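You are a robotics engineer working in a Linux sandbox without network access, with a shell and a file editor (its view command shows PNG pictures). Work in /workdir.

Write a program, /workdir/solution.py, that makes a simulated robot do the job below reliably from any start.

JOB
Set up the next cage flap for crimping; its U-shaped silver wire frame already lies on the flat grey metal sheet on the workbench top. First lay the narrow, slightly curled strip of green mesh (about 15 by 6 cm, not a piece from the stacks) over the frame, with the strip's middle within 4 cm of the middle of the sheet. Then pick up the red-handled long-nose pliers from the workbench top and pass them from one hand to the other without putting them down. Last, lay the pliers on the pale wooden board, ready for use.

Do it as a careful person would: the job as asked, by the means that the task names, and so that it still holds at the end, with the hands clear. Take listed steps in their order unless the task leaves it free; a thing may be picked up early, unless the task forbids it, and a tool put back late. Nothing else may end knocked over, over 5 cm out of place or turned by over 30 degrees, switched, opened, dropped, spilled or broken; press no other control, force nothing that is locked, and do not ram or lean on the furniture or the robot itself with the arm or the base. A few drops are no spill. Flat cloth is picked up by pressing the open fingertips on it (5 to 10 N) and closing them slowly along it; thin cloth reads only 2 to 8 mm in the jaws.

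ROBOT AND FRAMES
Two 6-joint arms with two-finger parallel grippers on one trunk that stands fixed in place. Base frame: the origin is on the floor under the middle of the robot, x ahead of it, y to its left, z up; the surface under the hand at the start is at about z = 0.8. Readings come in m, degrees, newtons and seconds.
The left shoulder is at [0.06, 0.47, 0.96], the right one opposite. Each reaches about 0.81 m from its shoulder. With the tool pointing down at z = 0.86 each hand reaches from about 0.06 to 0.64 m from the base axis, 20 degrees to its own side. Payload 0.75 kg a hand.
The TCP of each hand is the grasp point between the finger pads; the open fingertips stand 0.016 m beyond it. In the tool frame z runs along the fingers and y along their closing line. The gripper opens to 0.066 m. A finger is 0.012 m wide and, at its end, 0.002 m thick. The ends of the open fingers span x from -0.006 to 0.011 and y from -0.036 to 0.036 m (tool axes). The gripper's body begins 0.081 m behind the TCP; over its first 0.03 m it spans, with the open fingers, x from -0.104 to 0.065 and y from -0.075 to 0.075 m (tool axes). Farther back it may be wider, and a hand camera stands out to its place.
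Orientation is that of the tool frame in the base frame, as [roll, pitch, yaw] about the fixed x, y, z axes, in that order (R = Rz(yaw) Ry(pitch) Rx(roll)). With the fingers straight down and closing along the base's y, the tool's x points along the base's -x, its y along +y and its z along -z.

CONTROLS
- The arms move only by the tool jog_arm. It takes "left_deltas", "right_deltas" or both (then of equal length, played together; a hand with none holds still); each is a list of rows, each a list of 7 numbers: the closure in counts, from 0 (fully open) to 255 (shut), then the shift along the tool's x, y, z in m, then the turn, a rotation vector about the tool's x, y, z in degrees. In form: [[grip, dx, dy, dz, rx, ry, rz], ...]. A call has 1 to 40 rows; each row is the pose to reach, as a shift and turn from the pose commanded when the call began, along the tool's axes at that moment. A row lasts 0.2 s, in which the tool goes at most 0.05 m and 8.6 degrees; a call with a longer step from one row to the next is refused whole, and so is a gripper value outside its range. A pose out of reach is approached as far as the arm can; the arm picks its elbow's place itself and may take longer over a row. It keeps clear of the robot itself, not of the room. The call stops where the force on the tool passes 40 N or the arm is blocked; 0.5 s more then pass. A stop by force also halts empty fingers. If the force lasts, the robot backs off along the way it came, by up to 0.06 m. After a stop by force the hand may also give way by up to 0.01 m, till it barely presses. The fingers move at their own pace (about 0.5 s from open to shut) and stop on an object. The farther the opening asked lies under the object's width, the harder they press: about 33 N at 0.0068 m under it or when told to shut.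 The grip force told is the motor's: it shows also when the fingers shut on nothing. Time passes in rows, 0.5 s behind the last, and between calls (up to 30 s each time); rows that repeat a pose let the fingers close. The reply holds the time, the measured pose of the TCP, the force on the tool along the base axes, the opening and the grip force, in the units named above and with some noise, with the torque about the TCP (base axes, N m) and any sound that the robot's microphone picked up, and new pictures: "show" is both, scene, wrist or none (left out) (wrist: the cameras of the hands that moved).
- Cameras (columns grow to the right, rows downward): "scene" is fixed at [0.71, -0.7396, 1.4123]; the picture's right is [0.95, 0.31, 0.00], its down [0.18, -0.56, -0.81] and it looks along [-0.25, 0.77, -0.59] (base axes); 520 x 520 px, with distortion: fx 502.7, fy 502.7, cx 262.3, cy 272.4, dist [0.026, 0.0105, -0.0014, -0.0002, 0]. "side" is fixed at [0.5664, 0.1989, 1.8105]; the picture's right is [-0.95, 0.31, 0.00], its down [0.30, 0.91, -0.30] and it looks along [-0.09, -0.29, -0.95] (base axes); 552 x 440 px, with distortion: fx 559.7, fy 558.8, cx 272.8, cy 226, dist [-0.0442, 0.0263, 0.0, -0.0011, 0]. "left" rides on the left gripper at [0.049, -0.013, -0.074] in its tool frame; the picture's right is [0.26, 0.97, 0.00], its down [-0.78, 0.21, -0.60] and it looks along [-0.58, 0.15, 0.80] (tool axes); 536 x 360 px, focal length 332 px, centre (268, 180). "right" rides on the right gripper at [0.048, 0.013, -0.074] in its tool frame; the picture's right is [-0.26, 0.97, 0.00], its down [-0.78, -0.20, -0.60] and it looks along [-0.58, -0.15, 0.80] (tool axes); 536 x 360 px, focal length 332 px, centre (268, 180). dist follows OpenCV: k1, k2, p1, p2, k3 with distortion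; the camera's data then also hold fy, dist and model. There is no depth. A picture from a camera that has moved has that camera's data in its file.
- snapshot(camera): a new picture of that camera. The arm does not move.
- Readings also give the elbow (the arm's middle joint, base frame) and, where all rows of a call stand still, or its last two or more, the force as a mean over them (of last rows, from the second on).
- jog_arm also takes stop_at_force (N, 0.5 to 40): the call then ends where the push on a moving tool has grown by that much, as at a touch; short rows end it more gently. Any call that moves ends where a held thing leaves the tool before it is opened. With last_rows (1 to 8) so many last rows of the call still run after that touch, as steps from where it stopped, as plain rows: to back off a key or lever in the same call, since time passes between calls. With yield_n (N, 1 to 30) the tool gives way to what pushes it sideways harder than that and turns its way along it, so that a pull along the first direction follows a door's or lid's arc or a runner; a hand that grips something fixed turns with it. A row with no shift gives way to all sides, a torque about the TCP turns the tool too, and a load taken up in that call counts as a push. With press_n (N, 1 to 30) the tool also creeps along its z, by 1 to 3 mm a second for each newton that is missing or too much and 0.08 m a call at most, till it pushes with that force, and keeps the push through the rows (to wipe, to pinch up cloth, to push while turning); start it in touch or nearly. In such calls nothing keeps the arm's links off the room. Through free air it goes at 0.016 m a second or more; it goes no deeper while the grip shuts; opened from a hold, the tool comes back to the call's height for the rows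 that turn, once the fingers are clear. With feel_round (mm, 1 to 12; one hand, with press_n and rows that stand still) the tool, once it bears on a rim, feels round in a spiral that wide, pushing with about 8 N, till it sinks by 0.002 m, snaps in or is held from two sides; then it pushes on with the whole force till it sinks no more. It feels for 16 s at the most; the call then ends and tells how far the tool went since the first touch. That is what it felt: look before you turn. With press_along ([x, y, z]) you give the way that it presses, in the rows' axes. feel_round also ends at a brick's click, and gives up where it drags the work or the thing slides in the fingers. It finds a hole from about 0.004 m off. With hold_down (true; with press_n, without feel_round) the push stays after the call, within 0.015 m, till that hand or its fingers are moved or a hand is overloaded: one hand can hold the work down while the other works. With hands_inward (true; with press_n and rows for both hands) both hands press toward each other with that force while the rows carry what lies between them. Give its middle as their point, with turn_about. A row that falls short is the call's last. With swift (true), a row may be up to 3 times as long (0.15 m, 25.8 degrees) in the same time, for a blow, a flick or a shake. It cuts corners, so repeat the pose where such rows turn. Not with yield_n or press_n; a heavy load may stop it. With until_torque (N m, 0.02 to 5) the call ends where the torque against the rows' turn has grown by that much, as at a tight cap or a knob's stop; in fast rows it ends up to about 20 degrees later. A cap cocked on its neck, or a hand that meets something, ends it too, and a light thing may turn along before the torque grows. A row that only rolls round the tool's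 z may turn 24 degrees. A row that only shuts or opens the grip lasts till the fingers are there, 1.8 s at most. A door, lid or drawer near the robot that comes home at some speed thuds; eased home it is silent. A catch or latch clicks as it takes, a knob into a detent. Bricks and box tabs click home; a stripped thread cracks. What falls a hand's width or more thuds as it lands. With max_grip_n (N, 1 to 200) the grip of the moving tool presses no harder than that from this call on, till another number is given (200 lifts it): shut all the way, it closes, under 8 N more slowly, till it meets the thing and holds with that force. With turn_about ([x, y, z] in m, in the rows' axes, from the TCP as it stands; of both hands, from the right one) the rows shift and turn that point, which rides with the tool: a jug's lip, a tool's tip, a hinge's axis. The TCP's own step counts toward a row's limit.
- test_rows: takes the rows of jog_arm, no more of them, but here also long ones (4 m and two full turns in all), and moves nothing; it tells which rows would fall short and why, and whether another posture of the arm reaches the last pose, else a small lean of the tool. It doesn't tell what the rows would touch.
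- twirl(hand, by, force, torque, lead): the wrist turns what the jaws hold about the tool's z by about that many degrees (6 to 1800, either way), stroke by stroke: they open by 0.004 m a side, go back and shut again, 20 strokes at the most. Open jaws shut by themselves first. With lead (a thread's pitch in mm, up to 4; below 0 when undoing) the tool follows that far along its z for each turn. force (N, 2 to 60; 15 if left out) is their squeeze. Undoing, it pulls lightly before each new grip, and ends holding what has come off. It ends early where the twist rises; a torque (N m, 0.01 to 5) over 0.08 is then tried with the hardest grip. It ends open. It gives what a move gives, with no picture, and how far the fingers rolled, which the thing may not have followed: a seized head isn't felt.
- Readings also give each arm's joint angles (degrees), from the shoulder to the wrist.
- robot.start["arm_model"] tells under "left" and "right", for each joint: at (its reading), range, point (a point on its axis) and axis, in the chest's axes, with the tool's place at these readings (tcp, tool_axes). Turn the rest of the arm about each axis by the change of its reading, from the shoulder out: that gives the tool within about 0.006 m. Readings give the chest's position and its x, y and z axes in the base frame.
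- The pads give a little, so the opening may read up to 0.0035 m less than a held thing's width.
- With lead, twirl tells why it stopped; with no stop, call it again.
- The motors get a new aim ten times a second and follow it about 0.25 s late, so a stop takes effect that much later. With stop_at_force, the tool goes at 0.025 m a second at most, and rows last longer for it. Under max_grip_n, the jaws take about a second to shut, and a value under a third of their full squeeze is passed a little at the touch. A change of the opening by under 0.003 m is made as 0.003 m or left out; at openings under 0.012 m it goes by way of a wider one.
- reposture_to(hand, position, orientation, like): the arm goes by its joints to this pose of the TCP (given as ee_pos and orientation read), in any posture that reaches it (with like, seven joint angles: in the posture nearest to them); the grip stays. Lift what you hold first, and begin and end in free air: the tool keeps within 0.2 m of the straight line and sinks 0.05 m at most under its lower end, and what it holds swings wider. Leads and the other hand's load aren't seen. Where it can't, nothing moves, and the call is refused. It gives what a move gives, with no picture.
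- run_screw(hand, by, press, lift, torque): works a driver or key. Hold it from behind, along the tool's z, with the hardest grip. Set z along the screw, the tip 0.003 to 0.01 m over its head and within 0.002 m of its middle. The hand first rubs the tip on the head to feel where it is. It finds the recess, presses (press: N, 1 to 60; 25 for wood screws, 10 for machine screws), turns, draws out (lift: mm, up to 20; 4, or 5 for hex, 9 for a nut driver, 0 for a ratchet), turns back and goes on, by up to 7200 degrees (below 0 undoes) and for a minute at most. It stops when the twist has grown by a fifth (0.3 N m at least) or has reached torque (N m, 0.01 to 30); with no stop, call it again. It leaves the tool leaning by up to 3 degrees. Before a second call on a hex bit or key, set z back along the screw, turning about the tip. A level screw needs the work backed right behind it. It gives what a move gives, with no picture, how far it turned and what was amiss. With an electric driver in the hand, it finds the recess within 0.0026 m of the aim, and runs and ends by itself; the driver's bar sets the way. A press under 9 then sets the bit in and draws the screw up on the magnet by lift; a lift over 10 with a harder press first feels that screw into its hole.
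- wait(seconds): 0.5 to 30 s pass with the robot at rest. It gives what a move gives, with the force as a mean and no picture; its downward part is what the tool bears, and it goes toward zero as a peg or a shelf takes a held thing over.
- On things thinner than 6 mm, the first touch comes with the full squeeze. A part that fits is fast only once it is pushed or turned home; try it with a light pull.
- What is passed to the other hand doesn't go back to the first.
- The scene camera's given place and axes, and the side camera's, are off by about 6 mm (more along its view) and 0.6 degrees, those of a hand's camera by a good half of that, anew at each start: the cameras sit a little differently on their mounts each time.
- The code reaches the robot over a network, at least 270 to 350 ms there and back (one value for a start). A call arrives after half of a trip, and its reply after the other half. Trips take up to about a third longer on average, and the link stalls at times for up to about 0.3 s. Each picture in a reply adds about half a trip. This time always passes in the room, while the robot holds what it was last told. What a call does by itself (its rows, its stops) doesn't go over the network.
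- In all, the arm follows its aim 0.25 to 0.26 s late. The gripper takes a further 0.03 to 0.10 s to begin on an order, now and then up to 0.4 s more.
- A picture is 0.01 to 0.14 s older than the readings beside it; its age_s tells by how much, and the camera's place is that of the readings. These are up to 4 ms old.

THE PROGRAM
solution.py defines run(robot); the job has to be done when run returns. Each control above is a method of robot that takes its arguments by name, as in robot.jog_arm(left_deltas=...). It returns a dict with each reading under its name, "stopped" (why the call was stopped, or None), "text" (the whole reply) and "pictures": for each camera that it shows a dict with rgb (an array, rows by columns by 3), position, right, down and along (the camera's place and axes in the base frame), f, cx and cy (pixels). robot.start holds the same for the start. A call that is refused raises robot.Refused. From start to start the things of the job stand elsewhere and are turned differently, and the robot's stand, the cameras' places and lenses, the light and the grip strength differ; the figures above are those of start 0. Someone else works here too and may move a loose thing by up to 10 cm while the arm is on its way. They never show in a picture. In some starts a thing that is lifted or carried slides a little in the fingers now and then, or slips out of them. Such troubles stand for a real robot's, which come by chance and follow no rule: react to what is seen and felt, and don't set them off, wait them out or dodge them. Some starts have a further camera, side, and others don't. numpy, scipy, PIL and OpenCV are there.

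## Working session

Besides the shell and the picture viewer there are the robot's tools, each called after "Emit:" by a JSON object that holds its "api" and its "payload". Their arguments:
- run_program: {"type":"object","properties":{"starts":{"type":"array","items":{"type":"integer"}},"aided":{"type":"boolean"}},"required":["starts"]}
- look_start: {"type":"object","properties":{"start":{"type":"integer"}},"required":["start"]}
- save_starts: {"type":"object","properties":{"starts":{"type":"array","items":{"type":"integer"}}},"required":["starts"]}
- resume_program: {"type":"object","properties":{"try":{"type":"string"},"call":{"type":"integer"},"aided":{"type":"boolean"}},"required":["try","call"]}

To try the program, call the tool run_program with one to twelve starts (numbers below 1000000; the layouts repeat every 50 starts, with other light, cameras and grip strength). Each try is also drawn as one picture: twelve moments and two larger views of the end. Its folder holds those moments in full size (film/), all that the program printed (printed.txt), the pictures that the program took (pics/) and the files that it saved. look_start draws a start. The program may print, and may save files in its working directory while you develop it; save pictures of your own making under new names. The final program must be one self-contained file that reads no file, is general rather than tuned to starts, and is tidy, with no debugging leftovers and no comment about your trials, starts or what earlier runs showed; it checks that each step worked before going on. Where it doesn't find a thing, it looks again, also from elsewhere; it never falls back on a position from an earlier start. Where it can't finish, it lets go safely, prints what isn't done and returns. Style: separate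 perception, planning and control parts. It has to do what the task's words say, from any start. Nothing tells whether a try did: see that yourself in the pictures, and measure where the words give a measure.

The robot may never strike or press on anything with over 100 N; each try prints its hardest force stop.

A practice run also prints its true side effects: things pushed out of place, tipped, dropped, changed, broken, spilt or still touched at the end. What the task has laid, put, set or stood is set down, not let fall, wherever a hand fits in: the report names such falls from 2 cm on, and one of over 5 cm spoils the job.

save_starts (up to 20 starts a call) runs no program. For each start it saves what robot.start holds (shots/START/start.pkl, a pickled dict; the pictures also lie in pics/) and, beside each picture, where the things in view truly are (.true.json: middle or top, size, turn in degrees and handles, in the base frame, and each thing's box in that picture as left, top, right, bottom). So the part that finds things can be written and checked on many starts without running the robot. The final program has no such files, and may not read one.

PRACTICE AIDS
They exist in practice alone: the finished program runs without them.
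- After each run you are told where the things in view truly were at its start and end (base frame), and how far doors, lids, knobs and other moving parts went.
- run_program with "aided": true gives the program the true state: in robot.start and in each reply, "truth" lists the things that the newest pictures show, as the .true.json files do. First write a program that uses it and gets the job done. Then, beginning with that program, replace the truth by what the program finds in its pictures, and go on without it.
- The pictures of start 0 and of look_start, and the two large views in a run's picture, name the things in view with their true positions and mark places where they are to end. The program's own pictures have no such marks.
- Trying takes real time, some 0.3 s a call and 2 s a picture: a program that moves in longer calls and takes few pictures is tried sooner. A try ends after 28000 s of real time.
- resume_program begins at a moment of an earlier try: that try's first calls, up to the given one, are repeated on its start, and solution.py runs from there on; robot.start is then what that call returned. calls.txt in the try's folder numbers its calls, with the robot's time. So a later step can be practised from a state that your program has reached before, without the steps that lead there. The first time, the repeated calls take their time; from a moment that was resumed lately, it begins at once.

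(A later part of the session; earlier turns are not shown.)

```bash
cd /workdir; cat src/e_plan.py
```

```text
# ======================================================================================
# Planning
# ======================================================================================

OTHER = {"left": "right", "right": "left"}
TOOL_POINTS = np.vstack([*fingers(flat_pose(0, 0, 0, 0), 0.026), GRIPPER, (GRIPPER + [0.003, 0, 0.016]) / 2,
                         [0, 0, -0.22] + 0.05 * CUBE])
PLIERS_POINTS = np.array([[u, side * v, -PLIERS_HEIGHT] for side in (1, -1) for u, v in
                          [(0.052, 0.002), (0.025, 0.006), (0.0, 0.01), (-0.03, 0.017), (-0.065, 0.026), (-0.1, 0.025)]])
PLIERS_BULK = PLIERS_POINTS[PLIERS_POINTS[:, 0] > -0.07]
PLIERS_MIDDLE = np.array([-0.024, 0.0, 0.0])
PLIERS_HEEL = -0.075
STRIP_POINTS = np.c_[block(STRIP_SIZE, 0.03), np.full(15, -STRIP_WIRES.height)]
PASS_HEIGHT = BENCH_Z + 0.056
PASS_ANGLE = 88.0


@dataclass(frozen=True)
class Site:
    """A place to grip the pliers, in their frame, and how the fingers lean there.

    On the bench the fingers end lift above the pliers' underside; in the air they reach depth below it.
    Pliers that are slid by this place go by pace in each row.
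    """
    u: float
    v: float
    direction: float
    opening: float
    tilts: tuple = (10, 20, 30, 38, 44, 50, 54, 57)
    squeeze: float = 200
    widths: tuple = (0.007, 0.016)
    lift: float = 0.0
    depth: float = 0.0
    pace: float = 0.008
    dislike: float = 0.0


@dataclass(frozen=True)
class Grip:
    """Fingers that come off centre swing the pliers about their heel as they close; askew ones turn them square."""
    hand: str
    site: Site
    tilt: float
    skew: float = 0.0
    swing: float = 0.0

    @property
    def swung(self):
        return flat_pose(PLIERS_HEEL, 0, 0, self.swing) @ flat_pose(-PLIERS_HEEL, 0, 0, 0)

    @property
    def opening(self):
        return min(self.site.opening + 0.004 * abs(self.swing), FULL_OPENING)

    @cached_property
    def hold(self):
        """The tool's pose in the pliers' frame; the fingers' lowest corner is level with their underside."""
        axes = tool_axes(self.site.direction + self.skew, self.tilt)
        pad, corner = axes @ [0.005, 0.0, 0.011], axes @ [0.010, 0.0, 0.016]
        place = np.array([self.site.u - pad[0], self.site.v - pad[1], -PLIERS_HEIGHT - corner[2]])
        return self.swung @ Pose(place, axes)


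@dataclass(frozen=True)
class Move:
    """A grip on the lying pliers, to lift them or else to bring them to a goal on the bench.

    They are slid there along a way (poses of the tool), or without a way just nudged by a closing finger.
    """
    cost: float = np.inf
    grip: Grip = None
    goal: Pose = None
    way: list = None


def cheapest(moves):
    return min(moves, key=lambda move: move.cost, default=Move())


# Two hands fit on one handle if they lean away from each other, and each holds the pliers level.
END = Site(-0.072, -0.0204, 3.0, 0.026, (20, 30, 38, 44, 50, 56), depth=0.003)
NECK = Site(-0.043, -0.0138, 194.0, 0.021, (20, 32, 38, 44, 51), depth=0.001)
# By the head or a handle's tail, far pliers can be steered over the bench to where a hand can pick them up.
STEER_SITES = (Site(0.011, 0.0, 180.0, 0.034, squeeze=14, widths=(0.011, 0.026), lift=0.0015),
               Site(0.019, 0.0, 180.0, 0.034, squeeze=10, widths=(0.009, 0.024), lift=0.0015, dislike=1.5),
               Site(-0.086, -0.0205, 0.0, 0.028, squeeze=14, widths=(0.006, 0.016)),
               Site(-0.086, 0.0205, 0.0, 0.028, squeeze=14, widths=(0.006, 0.016), dislike=1.0))
# The tapering nose holds only in a square grip, for a slow, straight tug; the deeper the grip, the safer.
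TUG_SITES = tuple(Site(u, 0.0, 180.0, 0.03, (30, 38, 44, 50, 54, 57, 59), squeeze=7, widths=(0.002, 0.02), lift=0.002,
                       pace=0.003, dislike=4 * ramp(u, 0.02, 0.05) ** 2) for u in np.arange(0.023, 0.05, 0.002))
NUDGE_SITES = (Site(0.028, 0.0, 180.0, 0.03, lift=0.001, dislike=1.0), Site(0.035, 0.0, 180.0, 0.03, lift=0.001, dislike=2.0))
NUDGE_OPENING = 0.014
SKEWS = (0, -10, 10, -20, 20, -30, 30, -40, 40)
SWINGS = (0, -5, 5, -10, 10)


def strip_hold(direction, tilt):
    """The tool's pose in the strip's frame: a finger on each long edge, at the crown of its arch."""
    axes = tool_axes(direction, tilt)
    return Pose(-axes @ [0.0025, 0.0, 0.007], axes)


def best(options, what):
    """The option of least cost, from pairs of cost and option."""
    cost, option = min(options, key=lambda pair: pair[0], default=(np.inf, None))
    if not np.isfinite(cost):
        raise Trouble(f"there is no way to {what}")
    return option


class Planner:
    """Chooses hands, grips and poses for the bench as it stands; each choice has a cost."""

    def __init__(self, calibration, things, clutter, moving=None):
        self.calibration, self.things = calibration, things
        grid = bench_grid(*BENCH_AREA, MAP_STEP / 3)[::3, ::3]
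        heights = clutter
        for name, size, height in (("sheet", SHEET_SIZE, 0.003), ("board", BOARD_SIZE, BOARD_HEIGHT),
                                   ("strip", STRIP_SIZE, 0.02)):
            if name != moving:
                heights = np.maximum(heights, height * (covers(things[name], size, grid) > 0))
        self.heights = cv2.dilate(heights, np.ones((7, 7)))
        self.layings = {}

    def ground(self, points):
        cells = ((points[:, :2] - np.min(BENCH_AREA, axis=1)) / MAP_STEP).astype(int)
        return self.heights[tuple(np.clip(cells, 0, np.array(self.heights.shape) - 1).T)]

    def crowding(self, points):
        """The cost of points that reach down into things on the bench."""
        ground = self.ground(points)
        return 0.5 * np.sum((ground > 0) * ramp(ground + BENCH_Z - points[:, 2], -0.004, 0.006))

    def strain(self, hand, pose):
        """The cost of an arm that is near full stretch, near a joint's end or near a straight wrist."""
        model = self.calibration.models[hand]
        if model.slack(pose) <= 0.001:
            return np.inf
        angles = self.calibration.readings_for(hand, pose)
        _, _, elbow, roll, pitch, spin = angles
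        if not model.in_range(angles, 1.0) or pitch < 6:
            return np.inf
        return (4 * ramp(elbow, 45, 10) ** 2 + 8 * ramp(elbow, 22, 6) + ramp(elbow, 130, 165) + ramp(pitch, 25, 6)
                + ramp(pitch, 110, 126) + ramp(max(abs(roll), abs(spin)), 130, 175))

    def effort(self, hand, pose):
        strain = self.strain(hand, pose)
        return strain + self.crowding(pose.apply(TOOL_POINTS)) if np.isfinite(strain) else strain

    def viewpoint(self, hand, target, distance, direction):
        """A pose from which the hand's camera sees a place well, between and above the fingertips."""
        mount = self.calibration.mount(hand)
        ray = mount.R @ [0.0, -0.15, 1.0]
        seen = mount.p + np.outer(np.array([1.0, 1.2, 1.5, 2.0]) * distance, ray / np.linalg.norm(ray))
        options = []
        for turn, tilt, (farther, point) in itertools.product((0, 25, -25, 50, -50), range(-10, 51, 10), enumerate(seen)):
            axes = tool_axes(direction + turn, tilt)
            pose = Pose(target - axes @ point, axes)
            if pose.p[2] > target[2] + 0.075:
                cost = abs(turn) / 30 + abs(tilt - 5) / 30 + 0.6 * farther + self.strain(hand, pose)
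                options.append((cost + 0.2 * self.crowding(pose.apply(TOOL_POINTS)), pose))
        return best(options, f"look at {target.round(2)} with the {hand} hand")

    def strip_move(self, goal):
        """The hand, its hold and where it lays the strip: at the goal, else where the other hand gets on with it."""
        strip, options = self.things["strip"], []
        midway = [flat_pose(x, y, BENCH_Z + STRIP_WIRES.height, yaw) for x, y, yaw in itertools.product(
            (0.36, 0.42), np.arange(-0.15, 0.16, 0.03), range(0, 360, 45))]
        midway = [pose for pose in midway if not self.ground(pose.apply(STRIP_POINTS)).any()
                  and np.linalg.norm(pose.p - strip.p) > 0.04]
        for hand, direction, tilt in itertools.product(HANDS, (0, 180), (0, -10, 10, 20, 30, 40)):
            hold = strip_hold(direction, tilt)
            cost = self.strain(hand, strip @ hold) + abs(tilt) / 25
            if np.isfinite(cost):
                options += [(cost + self.effort(hand, pose @ hold), (hand, hold, pose))
                            for pose in (goal, goal @ flat_pose(0, 0, 0, 180))]
                options += [(cost + 6 + self.strain(hand, pose @ hold) + 10 * np.linalg.norm(pose.p - goal.p),
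                             (hand, hold, pose)) for pose in midway]
        return best(options, "bring the strip to the sheet")

    @cached_property
    def board_places(self):
        """Poses of the pliers on the board, least cost first; only the handles' tails may overhang, at a high cost."""
        board, places = self.things["board"], []
        for du, dv, yaw in itertools.product(np.arange(-6, 7) * 0.015, np.arange(-3, 4) * 0.015, range(0, 360, 15)):
            pose = board @ flat_pose(du, dv, PLIERS_HEIGHT, yaw) @ flat_pose(*-PLIERS_MIDDLE, 0)
            margin = covers(board, BOARD_SIZE, pose.apply(PLIERS_POINTS)).min()
            if covers(board, BOARD_SIZE, pose.apply(PLIERS_BULK)).min() > 0.003:
                cost = 2 * ramp(margin, 0.035, 0.0) ** 2 + 8 * ramp(margin, 0.006, -0.03) + 15 * np.hypot(du, dv)
                places.append((cost, pose))
        return sorted(places, key=lambda place: place[0])

    def laying(self, grip):
        """The cost of laying the pliers on the board with this grip, and the pose to lay them in."""
        if grip not in self.layings:
            found = (np.inf, None)
            for cost, pose in self.board_places:
                if cost < found[0]:
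                    found = min(found, (cost + self.effort(grip.hand, pose @ grip.hold), pose), key=lambda pair: pair[0])
            self.layings[grip] = found
        return self.layings[grip]

    def taking(self, grip):
        """The cost of going on with the other hand from this grip, and that hand's grip."""
        site = NECK if grip.site == END else END
        grips = [Grip(OTHER[grip.hand], site, tilt) for tilt in site.tilts if tilt + grip.tilt >= PASS_ANGLE]
        return min([(self.laying(other)[0] + abs(other.tilt - 44) / 10, other) for other in grips],
                   key=lambda pair: pair[0], default=(np.inf, None))

    def meeting(self, giving, taking):
        """Where the pliers change hands: in easy reach of both, and over the bare bench."""
        side, options = 1 if giving.hand == "right" else -1, []
        for x, y, direction in itertools.product(np.arange(0.36, 0.57, 0.04), np.arange(-0.15, 0.16, 0.025), range(60, 121, 10)):
            pose = flat_pose(x, y, PASS_HEIGHT, side * direction - giving.site.direction)
            cost = self.strain(giving.hand, pose @ giving.hold) + self.strain(taking.hand, pose @ taking.hold)
            if np.isfinite(cost):
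                tool = pose @ taking.hold
                cost += self.strain(taking.hand, tool.shifted(-0.045 * tool.R[:, 2])) + abs(direction - 90) / 100
                options.append((cost + self.crowding(pose.at_height(BENCH_Z + 0.007).apply(PLIERS_POINTS)) / 2, pose))
        return best(options, "pass the pliers from hand to hand")

    def grips(self, hand, sites, skews=(0,), swings=(0,)):
        """The three best grips at these sites on the pliers as they lie."""
        grips = [Grip(hand, site, *angles) for site in sites for angles in itertools.product(site.tilts, skews, swings)]
        moves = [Move(self.effort(hand, self.things["pliers"] @ grip.hold) + grip.site.dislike + (grip.skew / 22) ** 2
                      + abs(grip.swing) / 30 + ramp(grip.tilt, 40, 60), grip) for grip in grips]
        return [move for move in sorted(moves, key=lambda move: move.cost)[:3] if np.isfinite(move.cost)]

    def squared(self, grip):
        """The pliers' pose once this grip has turned them square to the fingers."""
        return self.things["pliers"] @ grip.hold @ Grip(grip.hand, grip.site, grip.tilt).hold.inverse()

    def sliding(self, grip, goal):
        """The move that slides the pliers to a goal; the fingers may stand up as they go."""
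        start, shares = self.squared(grip), np.linspace(0, 1, 13)
        short, moves = wrap(goal.yaw - start.yaw), []
        for turn, last_tilt in itertools.product((short, short - 360 * np.sign(short)), {grip.tilt, 45, 35, 25, 10}):
            if last_tilt <= grip.tilt and abs(turn) < 200:
                places = [flat_pose(*start.p + share * (goal.p - start.p), start.yaw + share * turn) for share in shares]
                way = [place @ Grip(grip.hand, grip.site, grip.tilt + share * (last_tilt - grip.tilt)).hold
                       for place, share in zip(places, shares)]
                effort = np.mean([self.effort(grip.hand, pose) for pose in way])
                if np.isfinite(effort):
                    angles = [self.calibration.readings_for(grip.hand, pose) for pose in way]
                    scrape = np.mean([self.crowding(place.apply(PLIERS_POINTS)) for place in places])
                    if np.abs(np.diff(angles, axis=0)).max() < 30:
                        moves.append(Move(effort + 3 * scrape + (grip.tilt - last_tilt) / 60, grip, goal, way))
        return cheapest(moves)

    def steering(self, hand, onward):
        """The move that steers the pliers toward where this hand can take one of the onward grips."""
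        pliers, chosen = self.things["pliers"], self.grips(hand, STEER_SITES, SKEWS)
        places = [flat_pose(x, y, pliers.p[2], yaw) @ flat_pose(*-PLIERS_MIDDLE, 0) for x, y, yaw in itertools.product(
            np.arange(0.42, 0.70, 0.03), np.arange(-0.18, 0.19, 0.03), range(0, 360, 15))]
        places = [pose for pose in places if not self.ground(pose.apply(PLIERS_POINTS * [1.15, 1.6, 1])).any()]
        if not chosen or not places:
            return Move()
        marks = np.array([pose.apply(PLIERS_POINTS[[0, 5]]).ravel() for pose in [pliers] + places])
        distances = 6 * np.linalg.norm(marks[:, None] - marks[None, 1:], axis=2)
        picking = np.array([min(cost + 2 * self.effort(hand, pose @ grip.hold) for grip, cost in onward.items())
                            for pose in places])
        costs = distances[0] + np.minimum(picking, 2 + np.min(2 * distances[1:] + picking, axis=1))
        found = Move()
        for taking, k in itertools.product(chosen, np.argsort(costs)[:150]):
            if taking.cost + costs[k] < found.cost and distances[0, k] > 0.2:
                move = self.sliding(taking.grip, places[k])
                found = cheapest([found, replace(move, cost=move.cost + taking.cost + costs[k])])
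        return found

    def tugging(self, hand):
        """The move that draws the pliers straight in by the nose, or that first nudges it round toward the arm."""
        pliers, moves = self.things["pliers"], []
        for taking, length in itertools.product(self.grips(hand, TUG_SITES, swings=SWINGS), (0.02, 0.04, 0.06)):
            move = self.sliding(taking.grip, self.squared(taking.grip) @ flat_pose(length, 0, 0, 0))
            moves.append(replace(move, cost=move.cost + taking.cost + 40 * (0.06 - length)))
        askew = wrap(bearing(self.calibration.models[hand].shoulder - pliers.p) - pliers.yaw)
        if abs(askew) > 15:
            moves += [Move(nudge.cost + 1, nudge.grip, pliers @ nudge.grip.swung)
                      for nudge in self.grips(hand, NUDGE_SITES, SKEWS, [max(SWINGS) * np.sign(askew)])]
        return cheapest(moves)

    def pliers_move(self, hand, to_pass):
        """This hand's best next move on the lying pliers, whether it is to pass them on or to lay them."""
        grips = [Grip(hand, site, tilt) for site in (END, NECK) for tilt in site.tilts]
        costs = [(self.taking if to_pass else self.laying)(grip)[0] + abs(grip.tilt - 42) / 20 for grip in grips]
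        onward = {grip: cost for grip, cost in zip(grips, costs) if np.isfinite(cost)}
        if not onward:
            return Move()
        least = min(onward.values())
        found = cheapest(Move(cost + self.effort(hand, self.things["pliers"] @ grip.hold), grip)
                         for grip, cost in onward.items())
        if found.cost > least + 2:
            move = self.steering(hand, {grip: cost for grip, cost in onward.items() if 38 <= grip.tilt <= 44} or onward)
            found = cheapest([found, replace(move, cost=move.cost + 1.5)])
        if found.cost > least + 8:
            move = self.tugging(hand)
            found = cheapest([found, replace(move, cost=move.cost + least + 8)])
        return found
```

```bash
cd /workdir; cat src/g_job.py
```

```text
# ======================================================================================
# Control: the job, step by step
# ======================================================================================

# Poses for looking over the bench, as x, y, z, yaw and tilt; the further ones are for a second look.
ROUNDS = {"left": [(0.30, 0.30, 1.05, -90, -5), (0.40, 0.10, 1.0, 60, 0), (0.52, 0.15, 0.98, -40, 25),
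                   (0.22, 0.18, 1.08, 0, -10)],
          "right": [(0.24, -0.03, 1.0, 0, -10), (0.37, -0.15, 1.0, 90, -10), (0.38, -0.10, 1.0, -70, 0),
                    (0.54, -0.14, 0.98, 35, 25)]}
FURTHER_ROUNDS = {"left": [(0.42, 0.30, 1.04, 0, 10), (0.45, 0.12, 1.02, -20, 5), (0.28, 0.10, 1.0, -110, -10)],
                  "right": [(0.40, -0.25, 1.06, 0, 10), (0.45, -0.10, 1.02, 20, 5), (0.28, -0.10, 1.0, 110, -10)]}
RESTS = {"left": (0.22, 0.38, 1.08, 0, -10), "right": (0.24, -0.33, 1.08, 0, -10)}
VIEW_DISTANCES = {"sheet": 0.33, "board": 0.3, "strip": 0.22, "pliers": 0.2}
ASIDES = (0, 25, -25)
STRIP_SQUEEZE, STRIP_WIDTHS = 6, (0.052, 0.064)


def tool_pose(x, y, z, yaw, tilt):
    return Pose(np.array([x, y, z]), tool_axes(yaw, tilt))


def apart(one, other):
    return np.linalg.norm(one.p[:2] - other.p[:2])


@dataclass(frozen=True)
class Load:
    """What a hand grips: the tool's pose in the thing's frame, and how the fingers stand on it."""
    name: str
    hold: Pose
    opening: float
    squeeze: float
    widths: tuple

    @staticmethod
    def of_pliers(grip):
        return Load("pliers", grip.hold, grip.site.opening, grip.site.squeeze, grip.site.widths)


class Job:
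    """Does the steps in their order; each is checked, and tried anew from a fresh look if it fails."""

    def __init__(self, robot):
        self.rig = Rig(robot)
        self.arms = self.rig.arms
        self.things, self.clutter = {}, None
        self.loads = {}
        self.resting = set()
        self.strip_place = self.board_seen_by = None
        self.first_hand = self.second_hand = self.taking = None
        self.least_overlap, self.setbacks = 0.47, 0
        self.to_do = ["lay the strip over the frame", "pass the pliers from hand to hand", "lay the pliers on the board"]

    def planner(self, moving=None):
        return Planner(self.rig.calibration, self.things, self.clutter, moving)

    # ---- Hands -------------------------------------------------------------------------

    def rest(self, hand):
        """Take an empty hand up and out of the way."""
        arm = self.arms[hand]
        if hand not in self.resting:
            if arm.pose.p[2] < BENCH_Z + 0.09:
                self.back_off(arm)
            arm.swing(tool_pose(*RESTS[hand]))
            self.resting.add(hand)
        if arm.closure:
            arm.open_to(FULL_OPENING)

    def use(self, hand):
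        """This hand's arm, with the other hand out of its way."""
        self.rest(OTHER[hand])
        self.resting.discard(hand)
        return self.arms[hand]

    @staticmethod
    def back_off(arm):
        """Draw the fingers up, and then back along themselves."""
        pose = arm.pose
        arm.trace([pose.shifted(0.012 * UP - 0.01 * pose.R[:, 2]), pose.shifted(0.04 * UP - 0.04 * pose.R[:, 2])], 0.008)

    def let_go(self, arm):
        arm.open_to(self.loads[arm.hand].opening)
        del self.loads[arm.hand]
        self.back_off(arm)
        arm.open_to(FULL_OPENING)

    def grasp(self, arm, load):
        """Shut the fingers on a thing and check that it is as wide as it should be."""
        self.loads[arm.hand] = load
        arm.squeeze(load.squeeze)
        self.check_hold(arm)

    def check_hold(self, arm):
        load = self.loads[arm.hand]
        if not load.widths[0] < arm.width < load.widths[1]:
            raise Trouble(f"the {arm.hand} hand reads {arm.width * 1000:.0f} mm on the {load.name}")

    def check_level(self, arm, before):
        """Check that the pliers have not tipped in the fingers since this shot; each new grip is allowed more."""
        self.check_hold(arm)
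        sights = self.rig.sights([before, self.rig.shoot(arm.hand, learn=False)])
        pliers = self.rig.tool_in(before, arm.hand) @ self.loads[arm.hand].hold.inverse()
        if handles_overlap(*sights, pliers) < self.least_overlap:
            self.least_overlap -= 0.16
            raise Trouble(f"the pliers shifted in the {arm.hand} hand")

    def carry(self, arm, goal):
        """Take the held thing to a pose in the air."""
        load = self.loads[arm.hand]
        arm.arrive(goal @ load.hold, load.hold.inverse().apply(STRIP_POINTS if load.name == "strip" else PLIERS_POINTS))
        self.check_hold(arm)

    def set_down(self, arm, goal):
        """Lower the held thing till it rests in this pose, and let go of it."""
        load = self.loads[arm.hand]
        above = (goal @ load.hold).shifted(0.012 * UP)
        arm.trace([above], 0.008)
        arm.settle(above, 0.003, 0.004, 2)
        arm.lower_onto(goal @ load.hold)
        self.things[load.name] = goal
        self.let_go(arm)

    def recover(self):
        """Set down whatever is held where it is, and take both hands away."""
        if len(self.loads) == 2:
            giver = self.arms[self.first_hand]
            self.let_go(giver if giver.closure < 255 else self.arms[OTHER[giver.hand]])
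        for hand, load in list(self.loads.items()):
            arm = self.arms[hand]
            below = self.things[load.name] = self.resting_pose(load.name, arm.pose @ load.hold.inverse())
            aloft = arm.pose.p[2] > (below @ load.hold).p[2] + 0.015
            if aloft:
                arm.squeeze(load.squeeze)
            if aloft and arm.width > 0.002:
                if load.name == "pliers" and hand != self.first_hand:
                    self.second_hand = hand
                self.set_down(arm, below)
            else:
                self.let_go(arm)
        for hand in sorted(HANDS, key=lambda hand: hand == self.first_hand):
            self.rest(hand)

    def withdraw(self):
        for _ in range(4):
            try:
                return self.recover()
            except Trouble as trouble:
                print(f"While withdrawing, {trouble}.")

    def persist(self, step, tries):
        """Repeat a step until it tells that it is done."""
        reasons = ["it took too many moves"]
        for _ in range(tries):
            try:
                if step():
                    return
            except Trouble as trouble:
                reasons.append(str(trouble))
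                self.setbacks += 1
                print(f"Trying again: {trouble}.")
                self.withdraw()
                if reasons[-4:].count(reasons[-1]) == 4:
                    break
        raise Trouble(reasons[-1])

    # ---- Looking -----------------------------------------------------------------------

    def look_round(self, rounds):
        shots = []
        for hand in HANDS:
            arm = self.use(hand)
            for place in rounds[hand]:
                arm.swing(tool_pose(*place))
                shots.append(self.rig.shoot(hand))
            self.rest(hand)
            shots.append(self.rig.shoot(hand))
        return shots + [self.rig.shoot(camera) for camera in self.rig.room_cameras]

    def note(self, name, sights, near=None):
        """Look for a thing in these sights and keep its pose; tells whether it is there."""
        pose, score = PATTERNS[name].search(sights, near)
        if score > PATTERNS[name].enough:
            self.things[name] = pose
        return score > PATTERNS[name].enough

    def survey(self):
        """Calibrate the hands and find the things of the job and what else stands about."""
        shots = [self.rig.shoot(hand) for hand in HANDS]
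        for rounds in (ROUNDS, FURTHER_ROUNDS):
            shots += self.look_round(rounds)
            for hand in HANDS:
                self.rig.calibration.learn_tips(hand, [shot.picture for shot in shots if shot.camera == hand])
            sights = self.rig.sights(shots)
            missing = [name for name in PATTERNS if not self.note(name, sights)]
            if not missing:
                self.clutter = clutter_heights(sights, self.things)
                return True
        raise Trouble(f"no {' and no '.join(missing)} could be seen")

    def search_everywhere(self, name):
        for hand in HANDS:
            self.rest(hand)
        if not self.note(name, self.rig.room_sights(), self.things[name].p):
            if not any(self.note(name, self.rig.sights(self.look_round(rounds))) for rounds in (ROUNDS, FURTHER_ROUNDS)):
                raise Trouble(f"the {name} could not be seen")

    def inspect(self, hand, name):
        """Look at a thing from above, following it if it has moved; gives the shot that shows it.

        Each further look, and each one after a setback, is from another side.
        """
        arm = self.arms[hand]
        for look in range(4):
            last = self.things[name]
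            middle = last.apply(HANDLES_MIDDLE if name == "pliers" else np.zeros(3))
            direction = bearing(middle - arm.model.shoulder) + ASIDES[(self.setbacks + look) % len(ASIDES)]
            self.use(hand).swing(self.planner().viewpoint(hand, middle, VIEW_DISTANCES[name], direction))
            shot = self.rig.shoot(hand)
            if not self.note(name, [self.rig.sight(shot)], middle):
                self.search_everywhere(name)
            elif apart(self.things[name], last) < 0.035:
                return shot
        raise Trouble(f"the {hand} hand's camera did not find the {name}")

    def has_moved(self, name, hand):
        """Look whether the sheet or the board is still in its place, and note its new one if not."""
        sights = self.rig.room_sights() + [self.rig.sight(self.rig.shoot(hand, learn=False))]
        pose, score = PATTERNS[name].search(sights, self.things[name].p)
        if score < PATTERNS[name].match(sights, self.things[name], 0.015, 0.0015, (-3.0, 0.0, 3.0))[1] + 0.1:
            return False
        self.things[name] = pose
        return True

    def resting_pose(self, name, pose):
        """The pose in which a thing would lie level on what is under it."""
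        middle = pose.apply(PLIERS_MIDDLE if name == "pliers" else np.zeros(3))
        support = max(height * (covers(self.things[base], size, middle) > 0) for base, size, height in
                      (("sheet", SHEET_SIZE, 0.004), ("board", BOARD_SIZE, BOARD_HEIGHT)))
        return flat_pose(*pose.p[:2], BENCH_Z + support + (PLIERS if name == "pliers" else STRIP_WIRES).height, pose.yaw)

    def measure_strip(self, shot, reach):
        pose = fit_strip(self.rig.sight(shot), self.resting_pose("strip", self.things["strip"]), reach)
        if pose is None:
            raise Trouble("the strip's wires did not show where they were expected")
        self.things["strip"] = pose
        return pose

    def measure_pliers(self, shots):
        guess = self.resting_pose("pliers", self.things["pliers"])
        pose = fit_pliers(self.rig.sights(shots), guess, (0.008, 0.008, 0.001), (1.0, 1.0, 6.0))
        if pose is None:
            raise Trouble("the pliers' handles did not show where they were expected")
        self.things["pliers"] = self.resting_pose("pliers", pose)
        return self.things["pliers"]

    def sights_beside(self, arm, shots):
        """Shots of what this hand holds, each moved along by as much as the hand has crept since."""
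        sights = self.rig.sights(shots)
        for sight, shot in zip(sights, shots):
            sight.pose = arm.pose @ self.rig.tool_in(shot, arm.hand).inverse() @ sight.pose
        return sights

    def held_pliers(self, arm, shots):
        """The pliers' pose in the frame of the tool that holds them."""
        sights, guess = self.sights_beside(arm, shots), arm.pose @ self.loads[arm.hand].hold.inverse()
        guess = PLIERS.match(sights[:1], guess, 0.03, 0.0015, np.arange(-9.0, 9.1, 3.0))[0]
        pose = fit_pliers(sights, guess, 0.008, 5.0)
        if pose is None:
            raise Trouble("the pliers' handles did not show in the other hand")
        return arm.pose.inverse() @ pose

    # ---- The strip ---------------------------------------------------------------------

    def find_frame(self):
        """Note the strip's place on the sheet: along it, halfway from its middle to the frame's."""
        sight = self.rig.sight(self.inspect("right", "sheet"))
        x, y, _ = np.clip(frame_middle(sight, self.things["sheet"]) / 2, -0.012, 0.012)
        self.strip_place = flat_pose(x, y, STRIP_WIRES.height + 0.002, 0.0)
        return True

    def take_strip(self, arm, hold):
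        """Come down over the strip, lining the fingers up with its edges, and grip it."""
        for height in (0.05, 0.02, 0.02, 0.02):
            before = self.things["strip"]
            arm.swing((before @ hold).shifted(height * UP))
            arm.settle((before @ hold).shifted(height * UP), 0.003 if height > 0.03 else 0.0012)
            tool = self.measure_strip(self.rig.shoot(arm.hand), (0.005, 0.03)) @ hold
            if apart(self.things["strip"], before) > 0.009:
                raise Trouble("the strip is not where it was")
            if height < 0.03 and abs((arm.pose.p - tool.p) @ tool.R[:, 1]) < 0.0012:
                break
        if not arm.lower_onto(tool.shifted(0.002 * UP)):
            raise Trouble("the fingers did not get down beside the strip")
        self.grasp(arm, Load("strip", hold, FULL_OPENING, STRIP_SQUEEZE, STRIP_WIDTHS))

    def move_strip(self):
        """Move the strip once; tells whether it then lies over the frame."""
        hand = self.planner("strip").strip_move(self.things["sheet"] @ self.strip_place)[0]
        self.measure_strip(self.inspect(hand, "strip"), 0.016)
        chosen, hold, goal = self.planner("strip").strip_move(self.things["sheet"] @ self.strip_place)
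        if chosen != hand:
            return False
        arm = self.arms[hand]
        self.take_strip(arm, hold)
        arm.trace([arm.pose.shifted(0.04 * UP)], 0.008)
        self.carry(arm, goal.shifted(0.03 * UP))
        on_sheet = self.things["sheet"].inverse() @ goal
        if self.has_moved("sheet", hand) and np.linalg.norm(on_sheet.p) < 0.04:
            goal = self.things["sheet"] @ on_sheet
            self.carry(arm, goal.shifted(0.03 * UP))
        self.set_down(arm, goal)
        return self.strip_is_laid()

    def strip_is_laid(self):
        sight = self.rig.sight(self.inspect("right", "sheet"))
        return self.note("strip", [sight], self.things["sheet"].p) and apart(self.things["strip"], self.things["sheet"]) < 0.03

    # ---- The pliers --------------------------------------------------------------------

    def plan_pliers(self, hand):
        move = self.planner().pliers_move(hand, to_pass=not self.second_hand)
        return replace(move, cost=move.cost + 6 * (self.first_hand == OTHER[hand]))

    def choose_hand(self):
        """The best move on the pliers and a shot of them; each hand judges its reach by its own camera."""
        hands, moves, shots = [self.second_hand] if self.second_hand else HANDS, {}, {}
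        while True:
            moves.update({hand: self.plan_pliers(hand) for hand in hands if hand not in shots})
            hand = min(hands, key=lambda hand: (moves[hand].cost, hand in shots))
            if hand in shots:
                return moves[hand], shots[hand]
            if self.board_seen_by != (self.second_hand or OTHER[hand]):
                self.board_seen_by = self.second_hand or OTHER[hand]
                self.inspect(self.board_seen_by, "board")
            shots[hand] = self.inspect(hand, "pliers")
            self.measure_pliers([shots[hand]])
            moves[hand] = self.plan_pliers(hand)

    def last_look(self, grip, shot):
        """Look at the pliers from close by, the way that the fingers will come, and plan the move anew."""
        before = self.measure_pliers([shot])
        direction = before.yaw + grip.site.direction + grip.skew + grip.swing
        self.use(grip.hand).swing(self.planner().viewpoint(grip.hand, before.apply(HANDLES_MIDDLE), 0.16, direction))
        if apart(self.measure_pliers([shot, self.rig.shoot(grip.hand)]), before) > 0.012:
            raise Trouble("the pliers are not where they were")
        return self.plan_pliers(grip.hand)

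    def straddle_pliers(self, grip):
        """Come down on the pliers as they lie, with a finger on either side."""
        arm, tool = self.arms[grip.hand], self.things["pliers"] @ grip.hold
        arm.open_to(grip.opening)
        if grip.site.lift:
            forward = heading(self.things["pliers"].yaw + grip.site.direction + grip.skew / 2 + grip.swing)
            there = any(arm.glide_to(tool.shifted(grip.site.lift * UP), forward) for _ in range(4))
        else:
            arm.swing(tool.shifted(0.035 * UP - 0.01 * tool.R[:, 2]))
            arm.trace([tool.shifted(0.02 * UP)], 0.005)
            arm.settle(tool.shifted(0.02 * UP), 0.002, 0.005)
            there = arm.lower_onto(tool, 0.005)
        if not there:
            raise Trouble("the fingers did not get down beside the pliers")

    def take_pliers(self, grip):
        self.straddle_pliers(grip)
        self.first_hand = grip.hand
        self.grasp(self.arms[grip.hand], Load.of_pliers(grip))

    def shift_pliers(self, move):
        """Bring the pliers to a move's goal on the bench. The gripped end is raised first, so that it can't dig in."""
        arm, site = self.arms[move.grip.hand], move.grip.site
        if move.way:
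            self.take_pliers(move.grip)
            arm.trace([pose.shifted((site.lift + 0.006) * UP) for pose in move.way], site.pace)
            self.let_go(arm)
        else:
            self.straddle_pliers(move.grip)
            arm.open_to(NUDGE_OPENING)
            arm.open_to(site.opening)
            self.back_off(arm)
            arm.open_to(FULL_OPENING)
        self.things["pliers"] = move.goal

    def pick_pliers(self):
        """Pick the pliers up and give the grip, or shift them nearer to that and give None."""
        move, shot = self.choose_hand()
        if np.isfinite(move.cost):
            move = self.last_look(move.grip, shot)
        if not np.isfinite(move.cost):
            raise Trouble("the pliers lie out of reach")
        if move.goal:
            self.shift_pliers(move)
            return None
        arm = self.arms[move.grip.hand]
        self.take_pliers(move.grip)
        lying = self.rig.shoot(arm.hand, learn=False)
        arm.trace([arm.pose.shifted(0.045 * UP)], 0.008)
        self.check_level(arm, lying)
        return move.grip

    def reach_round(self, taker, giver, grip):
        """Bring the open fingers round the handle that the other hand holds, looking again as they come nearer.

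        The pliers tip over in a grip that is a few millimetres too deep, so the last looks set its depth.
        """
        def place(back=0.0):
            tool = (giver.pose @ in_hand @ grip.hold).shifted((rise - grip.site.depth) * UP)
            return tool.shifted(-back * tool.R[:, 2])

        in_hand, rise = self.loads[giver.hand].hold.inverse(), 0.0
        handles = (giver.pose @ in_hand).apply(HANDLES_MIDDLE)
        taker.swing(self.planner().viewpoint(taker.hand, handles, 0.24, bearing(place().R[:, 2]) * 0.4))
        shots = [self.rig.shoot(taker.hand)]
        in_hand = self.held_pliers(giver, shots)
        taker.arrive(place(0.045).shifted(0.003 * UP))
        shots.append(self.rig.shoot(taker.hand))
        in_hand = self.held_pliers(giver, shots)
        if place().R[:, 2] @ giver.pose.R[:, 2] > np.cos(np.radians(PASS_ANGLE - 8)):
            raise Trouble("the pliers hang too far askew for the other hand")
        taker.open_to(grip.site.opening)
        taker.trace([place(0.024)], 0.005)
        taker.settle(place(0.024), 0.0015, 0.002)
        for _ in range(4):
            taker.trace([place()], 0.004)
            taker.note_lag()
            sights = self.sights_beside(giver, [shots[-1], self.rig.shoot(taker.hand, learn=False)])
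            seen = fit_pliers(sights, giver.pose @ in_hand, 0.004, 2.0)
            if seen is not None:
                rise = np.clip((seen @ grip.hold).p[2] - (giver.pose @ in_hand @ grip.hold).p[2], 0.0, 0.004)
            if apart(taker.pose, place()) < 0.0025 and abs(taker.pose.p[2] - place().p[2]) < 0.0016:
                break

    def pass_pliers(self):
        """Bring the pliers from the bench through one hand into the other; tells whether they got there."""
        if self.second_hand:
            return True
        giving = self.pick_pliers()
        if giving is None:
            return False
        planner = self.planner()
        taking = planner.taking(giving)[1]
        giver, taker = self.arms[giving.hand], self.arms[taking.hand]
        self.carry(giver, planner.meeting(giving, taking))
        self.resting.discard(taker.hand)
        self.reach_round(taker, giver, taking)
        self.grasp(taker, Load.of_pliers(taking))
        shared = self.rig.shoot(taker.hand, learn=False)
        self.let_go(giver)
        self.check_hold(taker)
        self.second_hand, self.taking = taker.hand, taking
        self.check_level(taker, shared)
        return True

    def lay_pliers(self):
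        """Lay the pliers on the board, picking them up again if they were lost; tells whether they lie there."""
        if self.second_hand not in self.loads and self.pliers_are_laid():
            return True
        grip = self.taking if self.second_hand in self.loads else self.pick_pliers()
        if grip is None:
            return False
        arm = self.use(grip.hand)
        for _ in range(3):
            goal = self.planner().laying(grip)[1]
            if goal is None:
                raise Trouble("the board is out of reach")
            self.carry(arm, goal.shifted(0.03 * UP))
            if not self.has_moved("board", grip.hand):
                break
        self.set_down(arm, goal)
        return self.pliers_are_laid()

    def pliers_are_laid(self):
        shot = self.inspect(self.second_hand, "board")
        if not self.note("pliers", [self.rig.sight(shot)], self.things["pliers"].p):
            return False
        return covers(self.things["board"], BOARD_SIZE, self.measure_pliers([shot]).apply(PLIERS_BULK)).min() > -0.005

    # ---- The whole job -----------------------------------------------------------------

    def do(self):
        self.persist(self.survey, 2)
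        self.persist(self.find_frame, 3)
        steps = list(zip(self.to_do, (self.move_strip, self.pass_pliers, self.lay_pliers), (8, 14, 8)))
        for words, step, tries in steps:
            self.persist(step, tries)
            self.to_do.remove(words)
        self.to_do.append("make sure that the strip still lies over the frame")
        self.persist(lambda: self.strip_is_laid() or self.move_strip(), 4)


def run(robot):
    job = Job(robot)
    try:
        job.do()
        print("Done: the strip lies over the frame, and the pliers changed hands and lie on the board.")
    except Trouble as trouble:
        print(f"Not done: {'; '.join(job.to_do)}. In the end {trouble}.")
    finally:
        job.withdraw()
```

```bash
cd /workdir; cat src/f_rig.py; cat src/a_head.py
```

```text
# ======================================================================================
# Control: moving the arms and using the cameras
# ======================================================================================

class Arm:
    """Moves one hand to true poses, making up for its joint offsets and its friction.

    A joint trails its aim by a lag that depends on the way it last turned. The lags start from
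    typical values and are measured anew whenever the hand settles in free air.
    """

    TYPICAL_LAG = np.array([[0.1, -0.3, 0.0, 0.15, 0.15, 0.15], [-0.15, -2.6, -0.7, -0.2, -0.25, -0.25]])
    LAG_GAP = np.array([[0.2, 1.5, 0.4, 0.25, 0.3, 0.25], [0.35, 3.3, 0.9, 0.6, 0.55, 0.5]])
    DEAD_BAND = np.array([0.06, 0.08, 0.12, 0.25, 0.2, 0.3])

    def __init__(self, rig, hand):
        self.rig, self.hand, self.calibration = rig, hand, rig.calibration
        self.model = rig.calibration.models[hand]
        self.closure = 0
        self.lose_track()

    @property
    def angles(self):
        reply = self.rig.reply
        return self.model.from_readings(reply[f"{self.hand}_joint angles"], reply[f"{self.hand}_ee_pos"])

    @property
    def pose(self):
        return self.calibration.tool(self.hand, self.angles)

    @property
    def width(self):
        return self.rig.reply[f"{self.hand}_width"]

    def lose_track(self):
        """After a stop the robot's commanded pose is not known; take it to be where the arm is."""
        self.aim, self.rising = self.angles, np.ones(6, bool)
        self.lag, self.in_step = self.TYPICAL_LAG.copy(), False

    def get_in_step(self):
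        """Give the robot an absolute pose that holds the arm still, so that its command is known again."""
        if self.in_step:
            return
        aim = self.angles + self.TYPICAL_LAG.mean(axis=0)
        pose = self.model.pose(aim)
        try:
            self.rig.call("reposture_to", hand=self.hand, position=pose.p.tolist(),
                          orientation=Rotation.from_matrix(pose.R).as_euler("xyz", degrees=True).tolist(),
                          like=self.model.to_readings(aim).tolist())
            self.aim = aim
        except self.rig.robot.Refused:
            pass
        self.in_step = True

    def send(self, aims, **options):
        """Command these joint aims, as rows of tool poses."""
        poses, last = [], self.aim
        for aim in aims:
            before, after = self.model.pose(last), self.model.pose(aim)
            parts = int(max(np.linalg.norm(after.p - before.p) / 0.04, np.abs(aim - last).max() / 12.0,
                            np.linalg.norm(rotvec(after.R @ before.R.T)) / 7.0)) + 1
            poses += [last + (aim - last) * k / parts for k in range(1, parts + 1)]
            last = aim
        for first in range(0, len(poses), 40):
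            origin = self.model.pose(self.aim).inverse()
            steps = [origin @ self.model.pose(aim) for aim in poses[first:first + 40]]
            rows = [[self.closure, *step.p.tolist(), *rotvec(step.R).tolist()] for step in steps]
            try:
                reply = self.rig.call("jog_arm", **{f"{self.hand}_deltas": rows}, **options)
            except self.rig.robot.Refused as refusal:
                self.lose_track()
                raise Trouble(f"a move of the {self.hand} hand was refused: {refusal}")
            self.aim = poses[first:first + 40][-1]
            if reply["stopped"] or "out of reach" in reply["text"]:
                self.lose_track()
                raise Trouble(f"the {self.hand} hand was stopped: {reply['stopped'] or 'out of reach'}")

    def follow(self, path):
        """Take the joints through these read angles; those that turn back take up their lag first."""
        self.get_in_step()
        at, aim, aims = self.angles, self.aim, []
        for angles in path:
            moves = np.abs(angles - at) > self.DEAD_BAND
            turning = moves & ((angles > at) != self.rising)
            self.rising = self.rising ^ turning
            lag = np.where(self.rising, *self.lag)
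            if turning.any() and not aims:
                aims.append(np.where(turning, at + lag, aim))
            at, aim = np.where(moves, angles, at), np.where(moves, angles + lag, aim)
            aims.append(aim)
        aims = np.clip(aims, self.model.low + 0.3, self.model.high - 0.3)
        aims[:, 2] = np.maximum(aims[:, 2], 3.0)
        self.send(aims)

    def swing(self, pose, load=None):
        """Go to a pose through free air, all joints turning evenly; neither hand nor load dips on the way."""
        points = TOOL_POINTS if load is None else np.vstack([TOOL_POINTS, load])
        floor = min(end.apply(points)[:, 2].min() for end in (self.pose, pose))
        start, goal = self.angles, self.calibration.readings_for(self.hand, pose)
        steps = max(np.linalg.norm(pose.p - self.pose.p) / 0.03, np.abs(goal - start).max() / 6.0)
        shares = np.linspace(0, 1, int(steps * (1.0 if load is None else 1.5)) + 3)[1:]
        path = [start + (goal - start) * (share + share ** 2 * (3 - 2 * share)) / 2 for share in shares]
        for angles in path[:-1]:
            lowest = min(self.calibration.tool(self.hand, angles).apply(points), key=lambda point: point[2])
            lever = np.linalg.norm(lowest[:2] - self.model.shoulder[:2])
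            angles[1] -= np.degrees(max(floor - 0.002 - lowest[2], 0.0) / lever)
        self.follow(path)
        self.note_lag()

    def trace(self, poses, step=0.01):
        """Go through poses in straight lines, by this much a row."""
        path = []
        for start, end in zip([self.pose] + poses, poses):
            steps = int(max(np.linalg.norm(end.p - start.p) / step,
                            np.linalg.norm(rotvec(end.R @ start.R.T)) / (300 * step))) + 1
            path += [start.toward(end, k / steps) for k in range(1, steps + 1)]
        self.follow([self.calibration.readings_for(self.hand, pose) for pose in path])

    def note_lag(self):
        typical = np.where(self.rising, *self.TYPICAL_LAG)
        lag = np.clip(self.aim - self.angles, typical - 2.5, typical + 2.5)
        gap = np.clip(np.where(self.rising, lag - self.lag[1], self.lag[0] - lag), *self.LAG_GAP)
        self.lag = np.where(self.rising, [lag, lag - gap], [lag + gap, lag])

    def settle(self, pose, level=0.002, upright=0.005, tries=3):
        """Correct the hand, which is near this pose and free in the air, until it is within these tolerances."""
        for _ in range(tries):
            self.note_lag()
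            here = self.pose
            miss, turn = here.p - pose.p, np.linalg.norm(rotvec(here.R @ pose.R.T))
            if np.linalg.norm(miss[:2]) < level and abs(miss[2]) < upright and turn < 1.5:
                return
            self.trace([pose.shifted(miss[2] * UP) if -upright < miss[2] < 0 else pose], 0.005)
        self.note_lag()

    def lower_onto(self, pose, press=0.003):
        """Go down to a pose that lies on the bench, aiming this much lower; tells whether the hand got there."""
        for depth in (press, press + 0.007):
            self.trace([pose.shifted(-depth * UP)], 0.004)
            if self.pose.p[2] < pose.p[2] + 0.003:
                break
        return self.pose.p[2] < pose.p[2] + 0.002 + press

    def glide_to(self, pose, forward):
        """Reach out to a pose in short, level steps, so that no joint turns back; tells whether its height is true.

        A step back comes first, to measure the lags for the way home.
        """
        self.swing(pose.shifted(0.024 * UP - 0.022 * forward))
        for back, up in ((0.037, 0.027), (0.025, 0.012), (0.015, 0.004), (0.007, 0.0005), (0.0, 0.0)):
            self.trace([pose.shifted(up * UP - back * forward)], 0.004)
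            self.note_lag()
        return abs(self.pose.p[2] - pose.p[2]) < 0.0013

    def arrive(self, pose, load=None):
        self.swing(pose, load)
        self.settle(pose)

    def open_to(self, width):
        self.get_in_step()
        self.closure = int(round(255 * (1 - np.clip(width / FULL_OPENING, 0, 1))))
        self.send([self.aim] * 2)

    def squeeze(self, force):
        """Shut the fingers with this force; a gentle grip takes longer."""
        self.get_in_step()
        self.closure = 255
        self.send([self.aim] * (4 if force > 30 else 7), max_grip_n=force)


@dataclass(frozen=True)
class Shot:
    """A picture, with each arm's angles and opening at its time."""
    camera: str
    picture: dict
    postures: dict


class Rig:
    """The robot with its newest readings, its calibration, its two arms and its cameras."""

    def __init__(self, robot):
        self.robot, self.reply = robot, robot.start
        self.calibration = Calibration(robot.start, {hand: ArmModel(robot.start, hand) for hand in HANDS})
        self.arms = {hand: Arm(self, hand) for hand in HANDS}
        self.room_cameras = [name for name in robot.start["pictures"] if name not in HANDS]
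        self.room_poses = {}
        self.balances = {hand: [] for hand in HANDS}

    def call(self, control, **arguments):
        self.reply = getattr(self.robot, control)(**arguments)
        return self.reply

    def shoot(self, camera, learn=True):
        """Take a picture; that of an empty hand in free air also improves the calibration."""
        picture = self.robot.snapshot(camera=camera)["pictures"][camera]
        if learn and camera in HANDS:
            self.calibration.learn(camera, self.arms[camera].angles, picture)
        return Shot(camera, picture, {hand: (arm.angles, arm.width) for hand, arm in self.arms.items()})

    def tool_in(self, shot, hand):
        return self.calibration.tool(hand, shot.postures[hand][0])

    def sight(self, shot):
        """A shot, placed by the calibration as it stands."""
        parts = {hand: arm_parts(self.calibration, hand, *shot.postures[hand]) for hand in HANDS}
        if shot.camera in HANDS:
            pose = self.calibration.camera(shot.camera, shot.postures[shot.camera][0])[0]
            balances = self.balances[shot.camera]
            sight = Sight(shot.picture, pose, parts[shot.camera][:2] + parts[OTHER[shot.camera]],
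                          np.median(balances, axis=0) if len(balances) >= 5 else None)
            balances.append(sight.balance)
            return sight
        if shot.camera not in self.room_poses:
            self.room_poses[shot.camera] = self.calibration.fixed_view(shot.picture).pose
        return Sight(shot.picture, self.room_poses[shot.camera], parts["left"] + parts["right"])

    def sights(self, shots):
        return [self.sight(shot) for shot in shots]

    def room_sights(self):
        return self.sights([self.shoot(camera) for camera in self.room_cameras])
"""Set up the next cage flap: mesh strip onto the wire frame, pliers hand to hand and onto the board.

The file has four parts: geometry (arm and camera models), perception, planning and control.
Lengths are in metres and angles in degrees, all in the robot's base frame.
"""
import itertools
from dataclasses import dataclass, replace
from functools import cached_property

import cv2
import numpy as np
from scipy.optimize import least_squares
from scipy.spatial.transform import Rotation

BENCH_Z = 0.80
UP = np.array([0.0, 0.0, 1.0])
HANDS = ("left", "right")


class Trouble(Exception):
    """A step did not work out; the message tells what was seen or felt."""
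```

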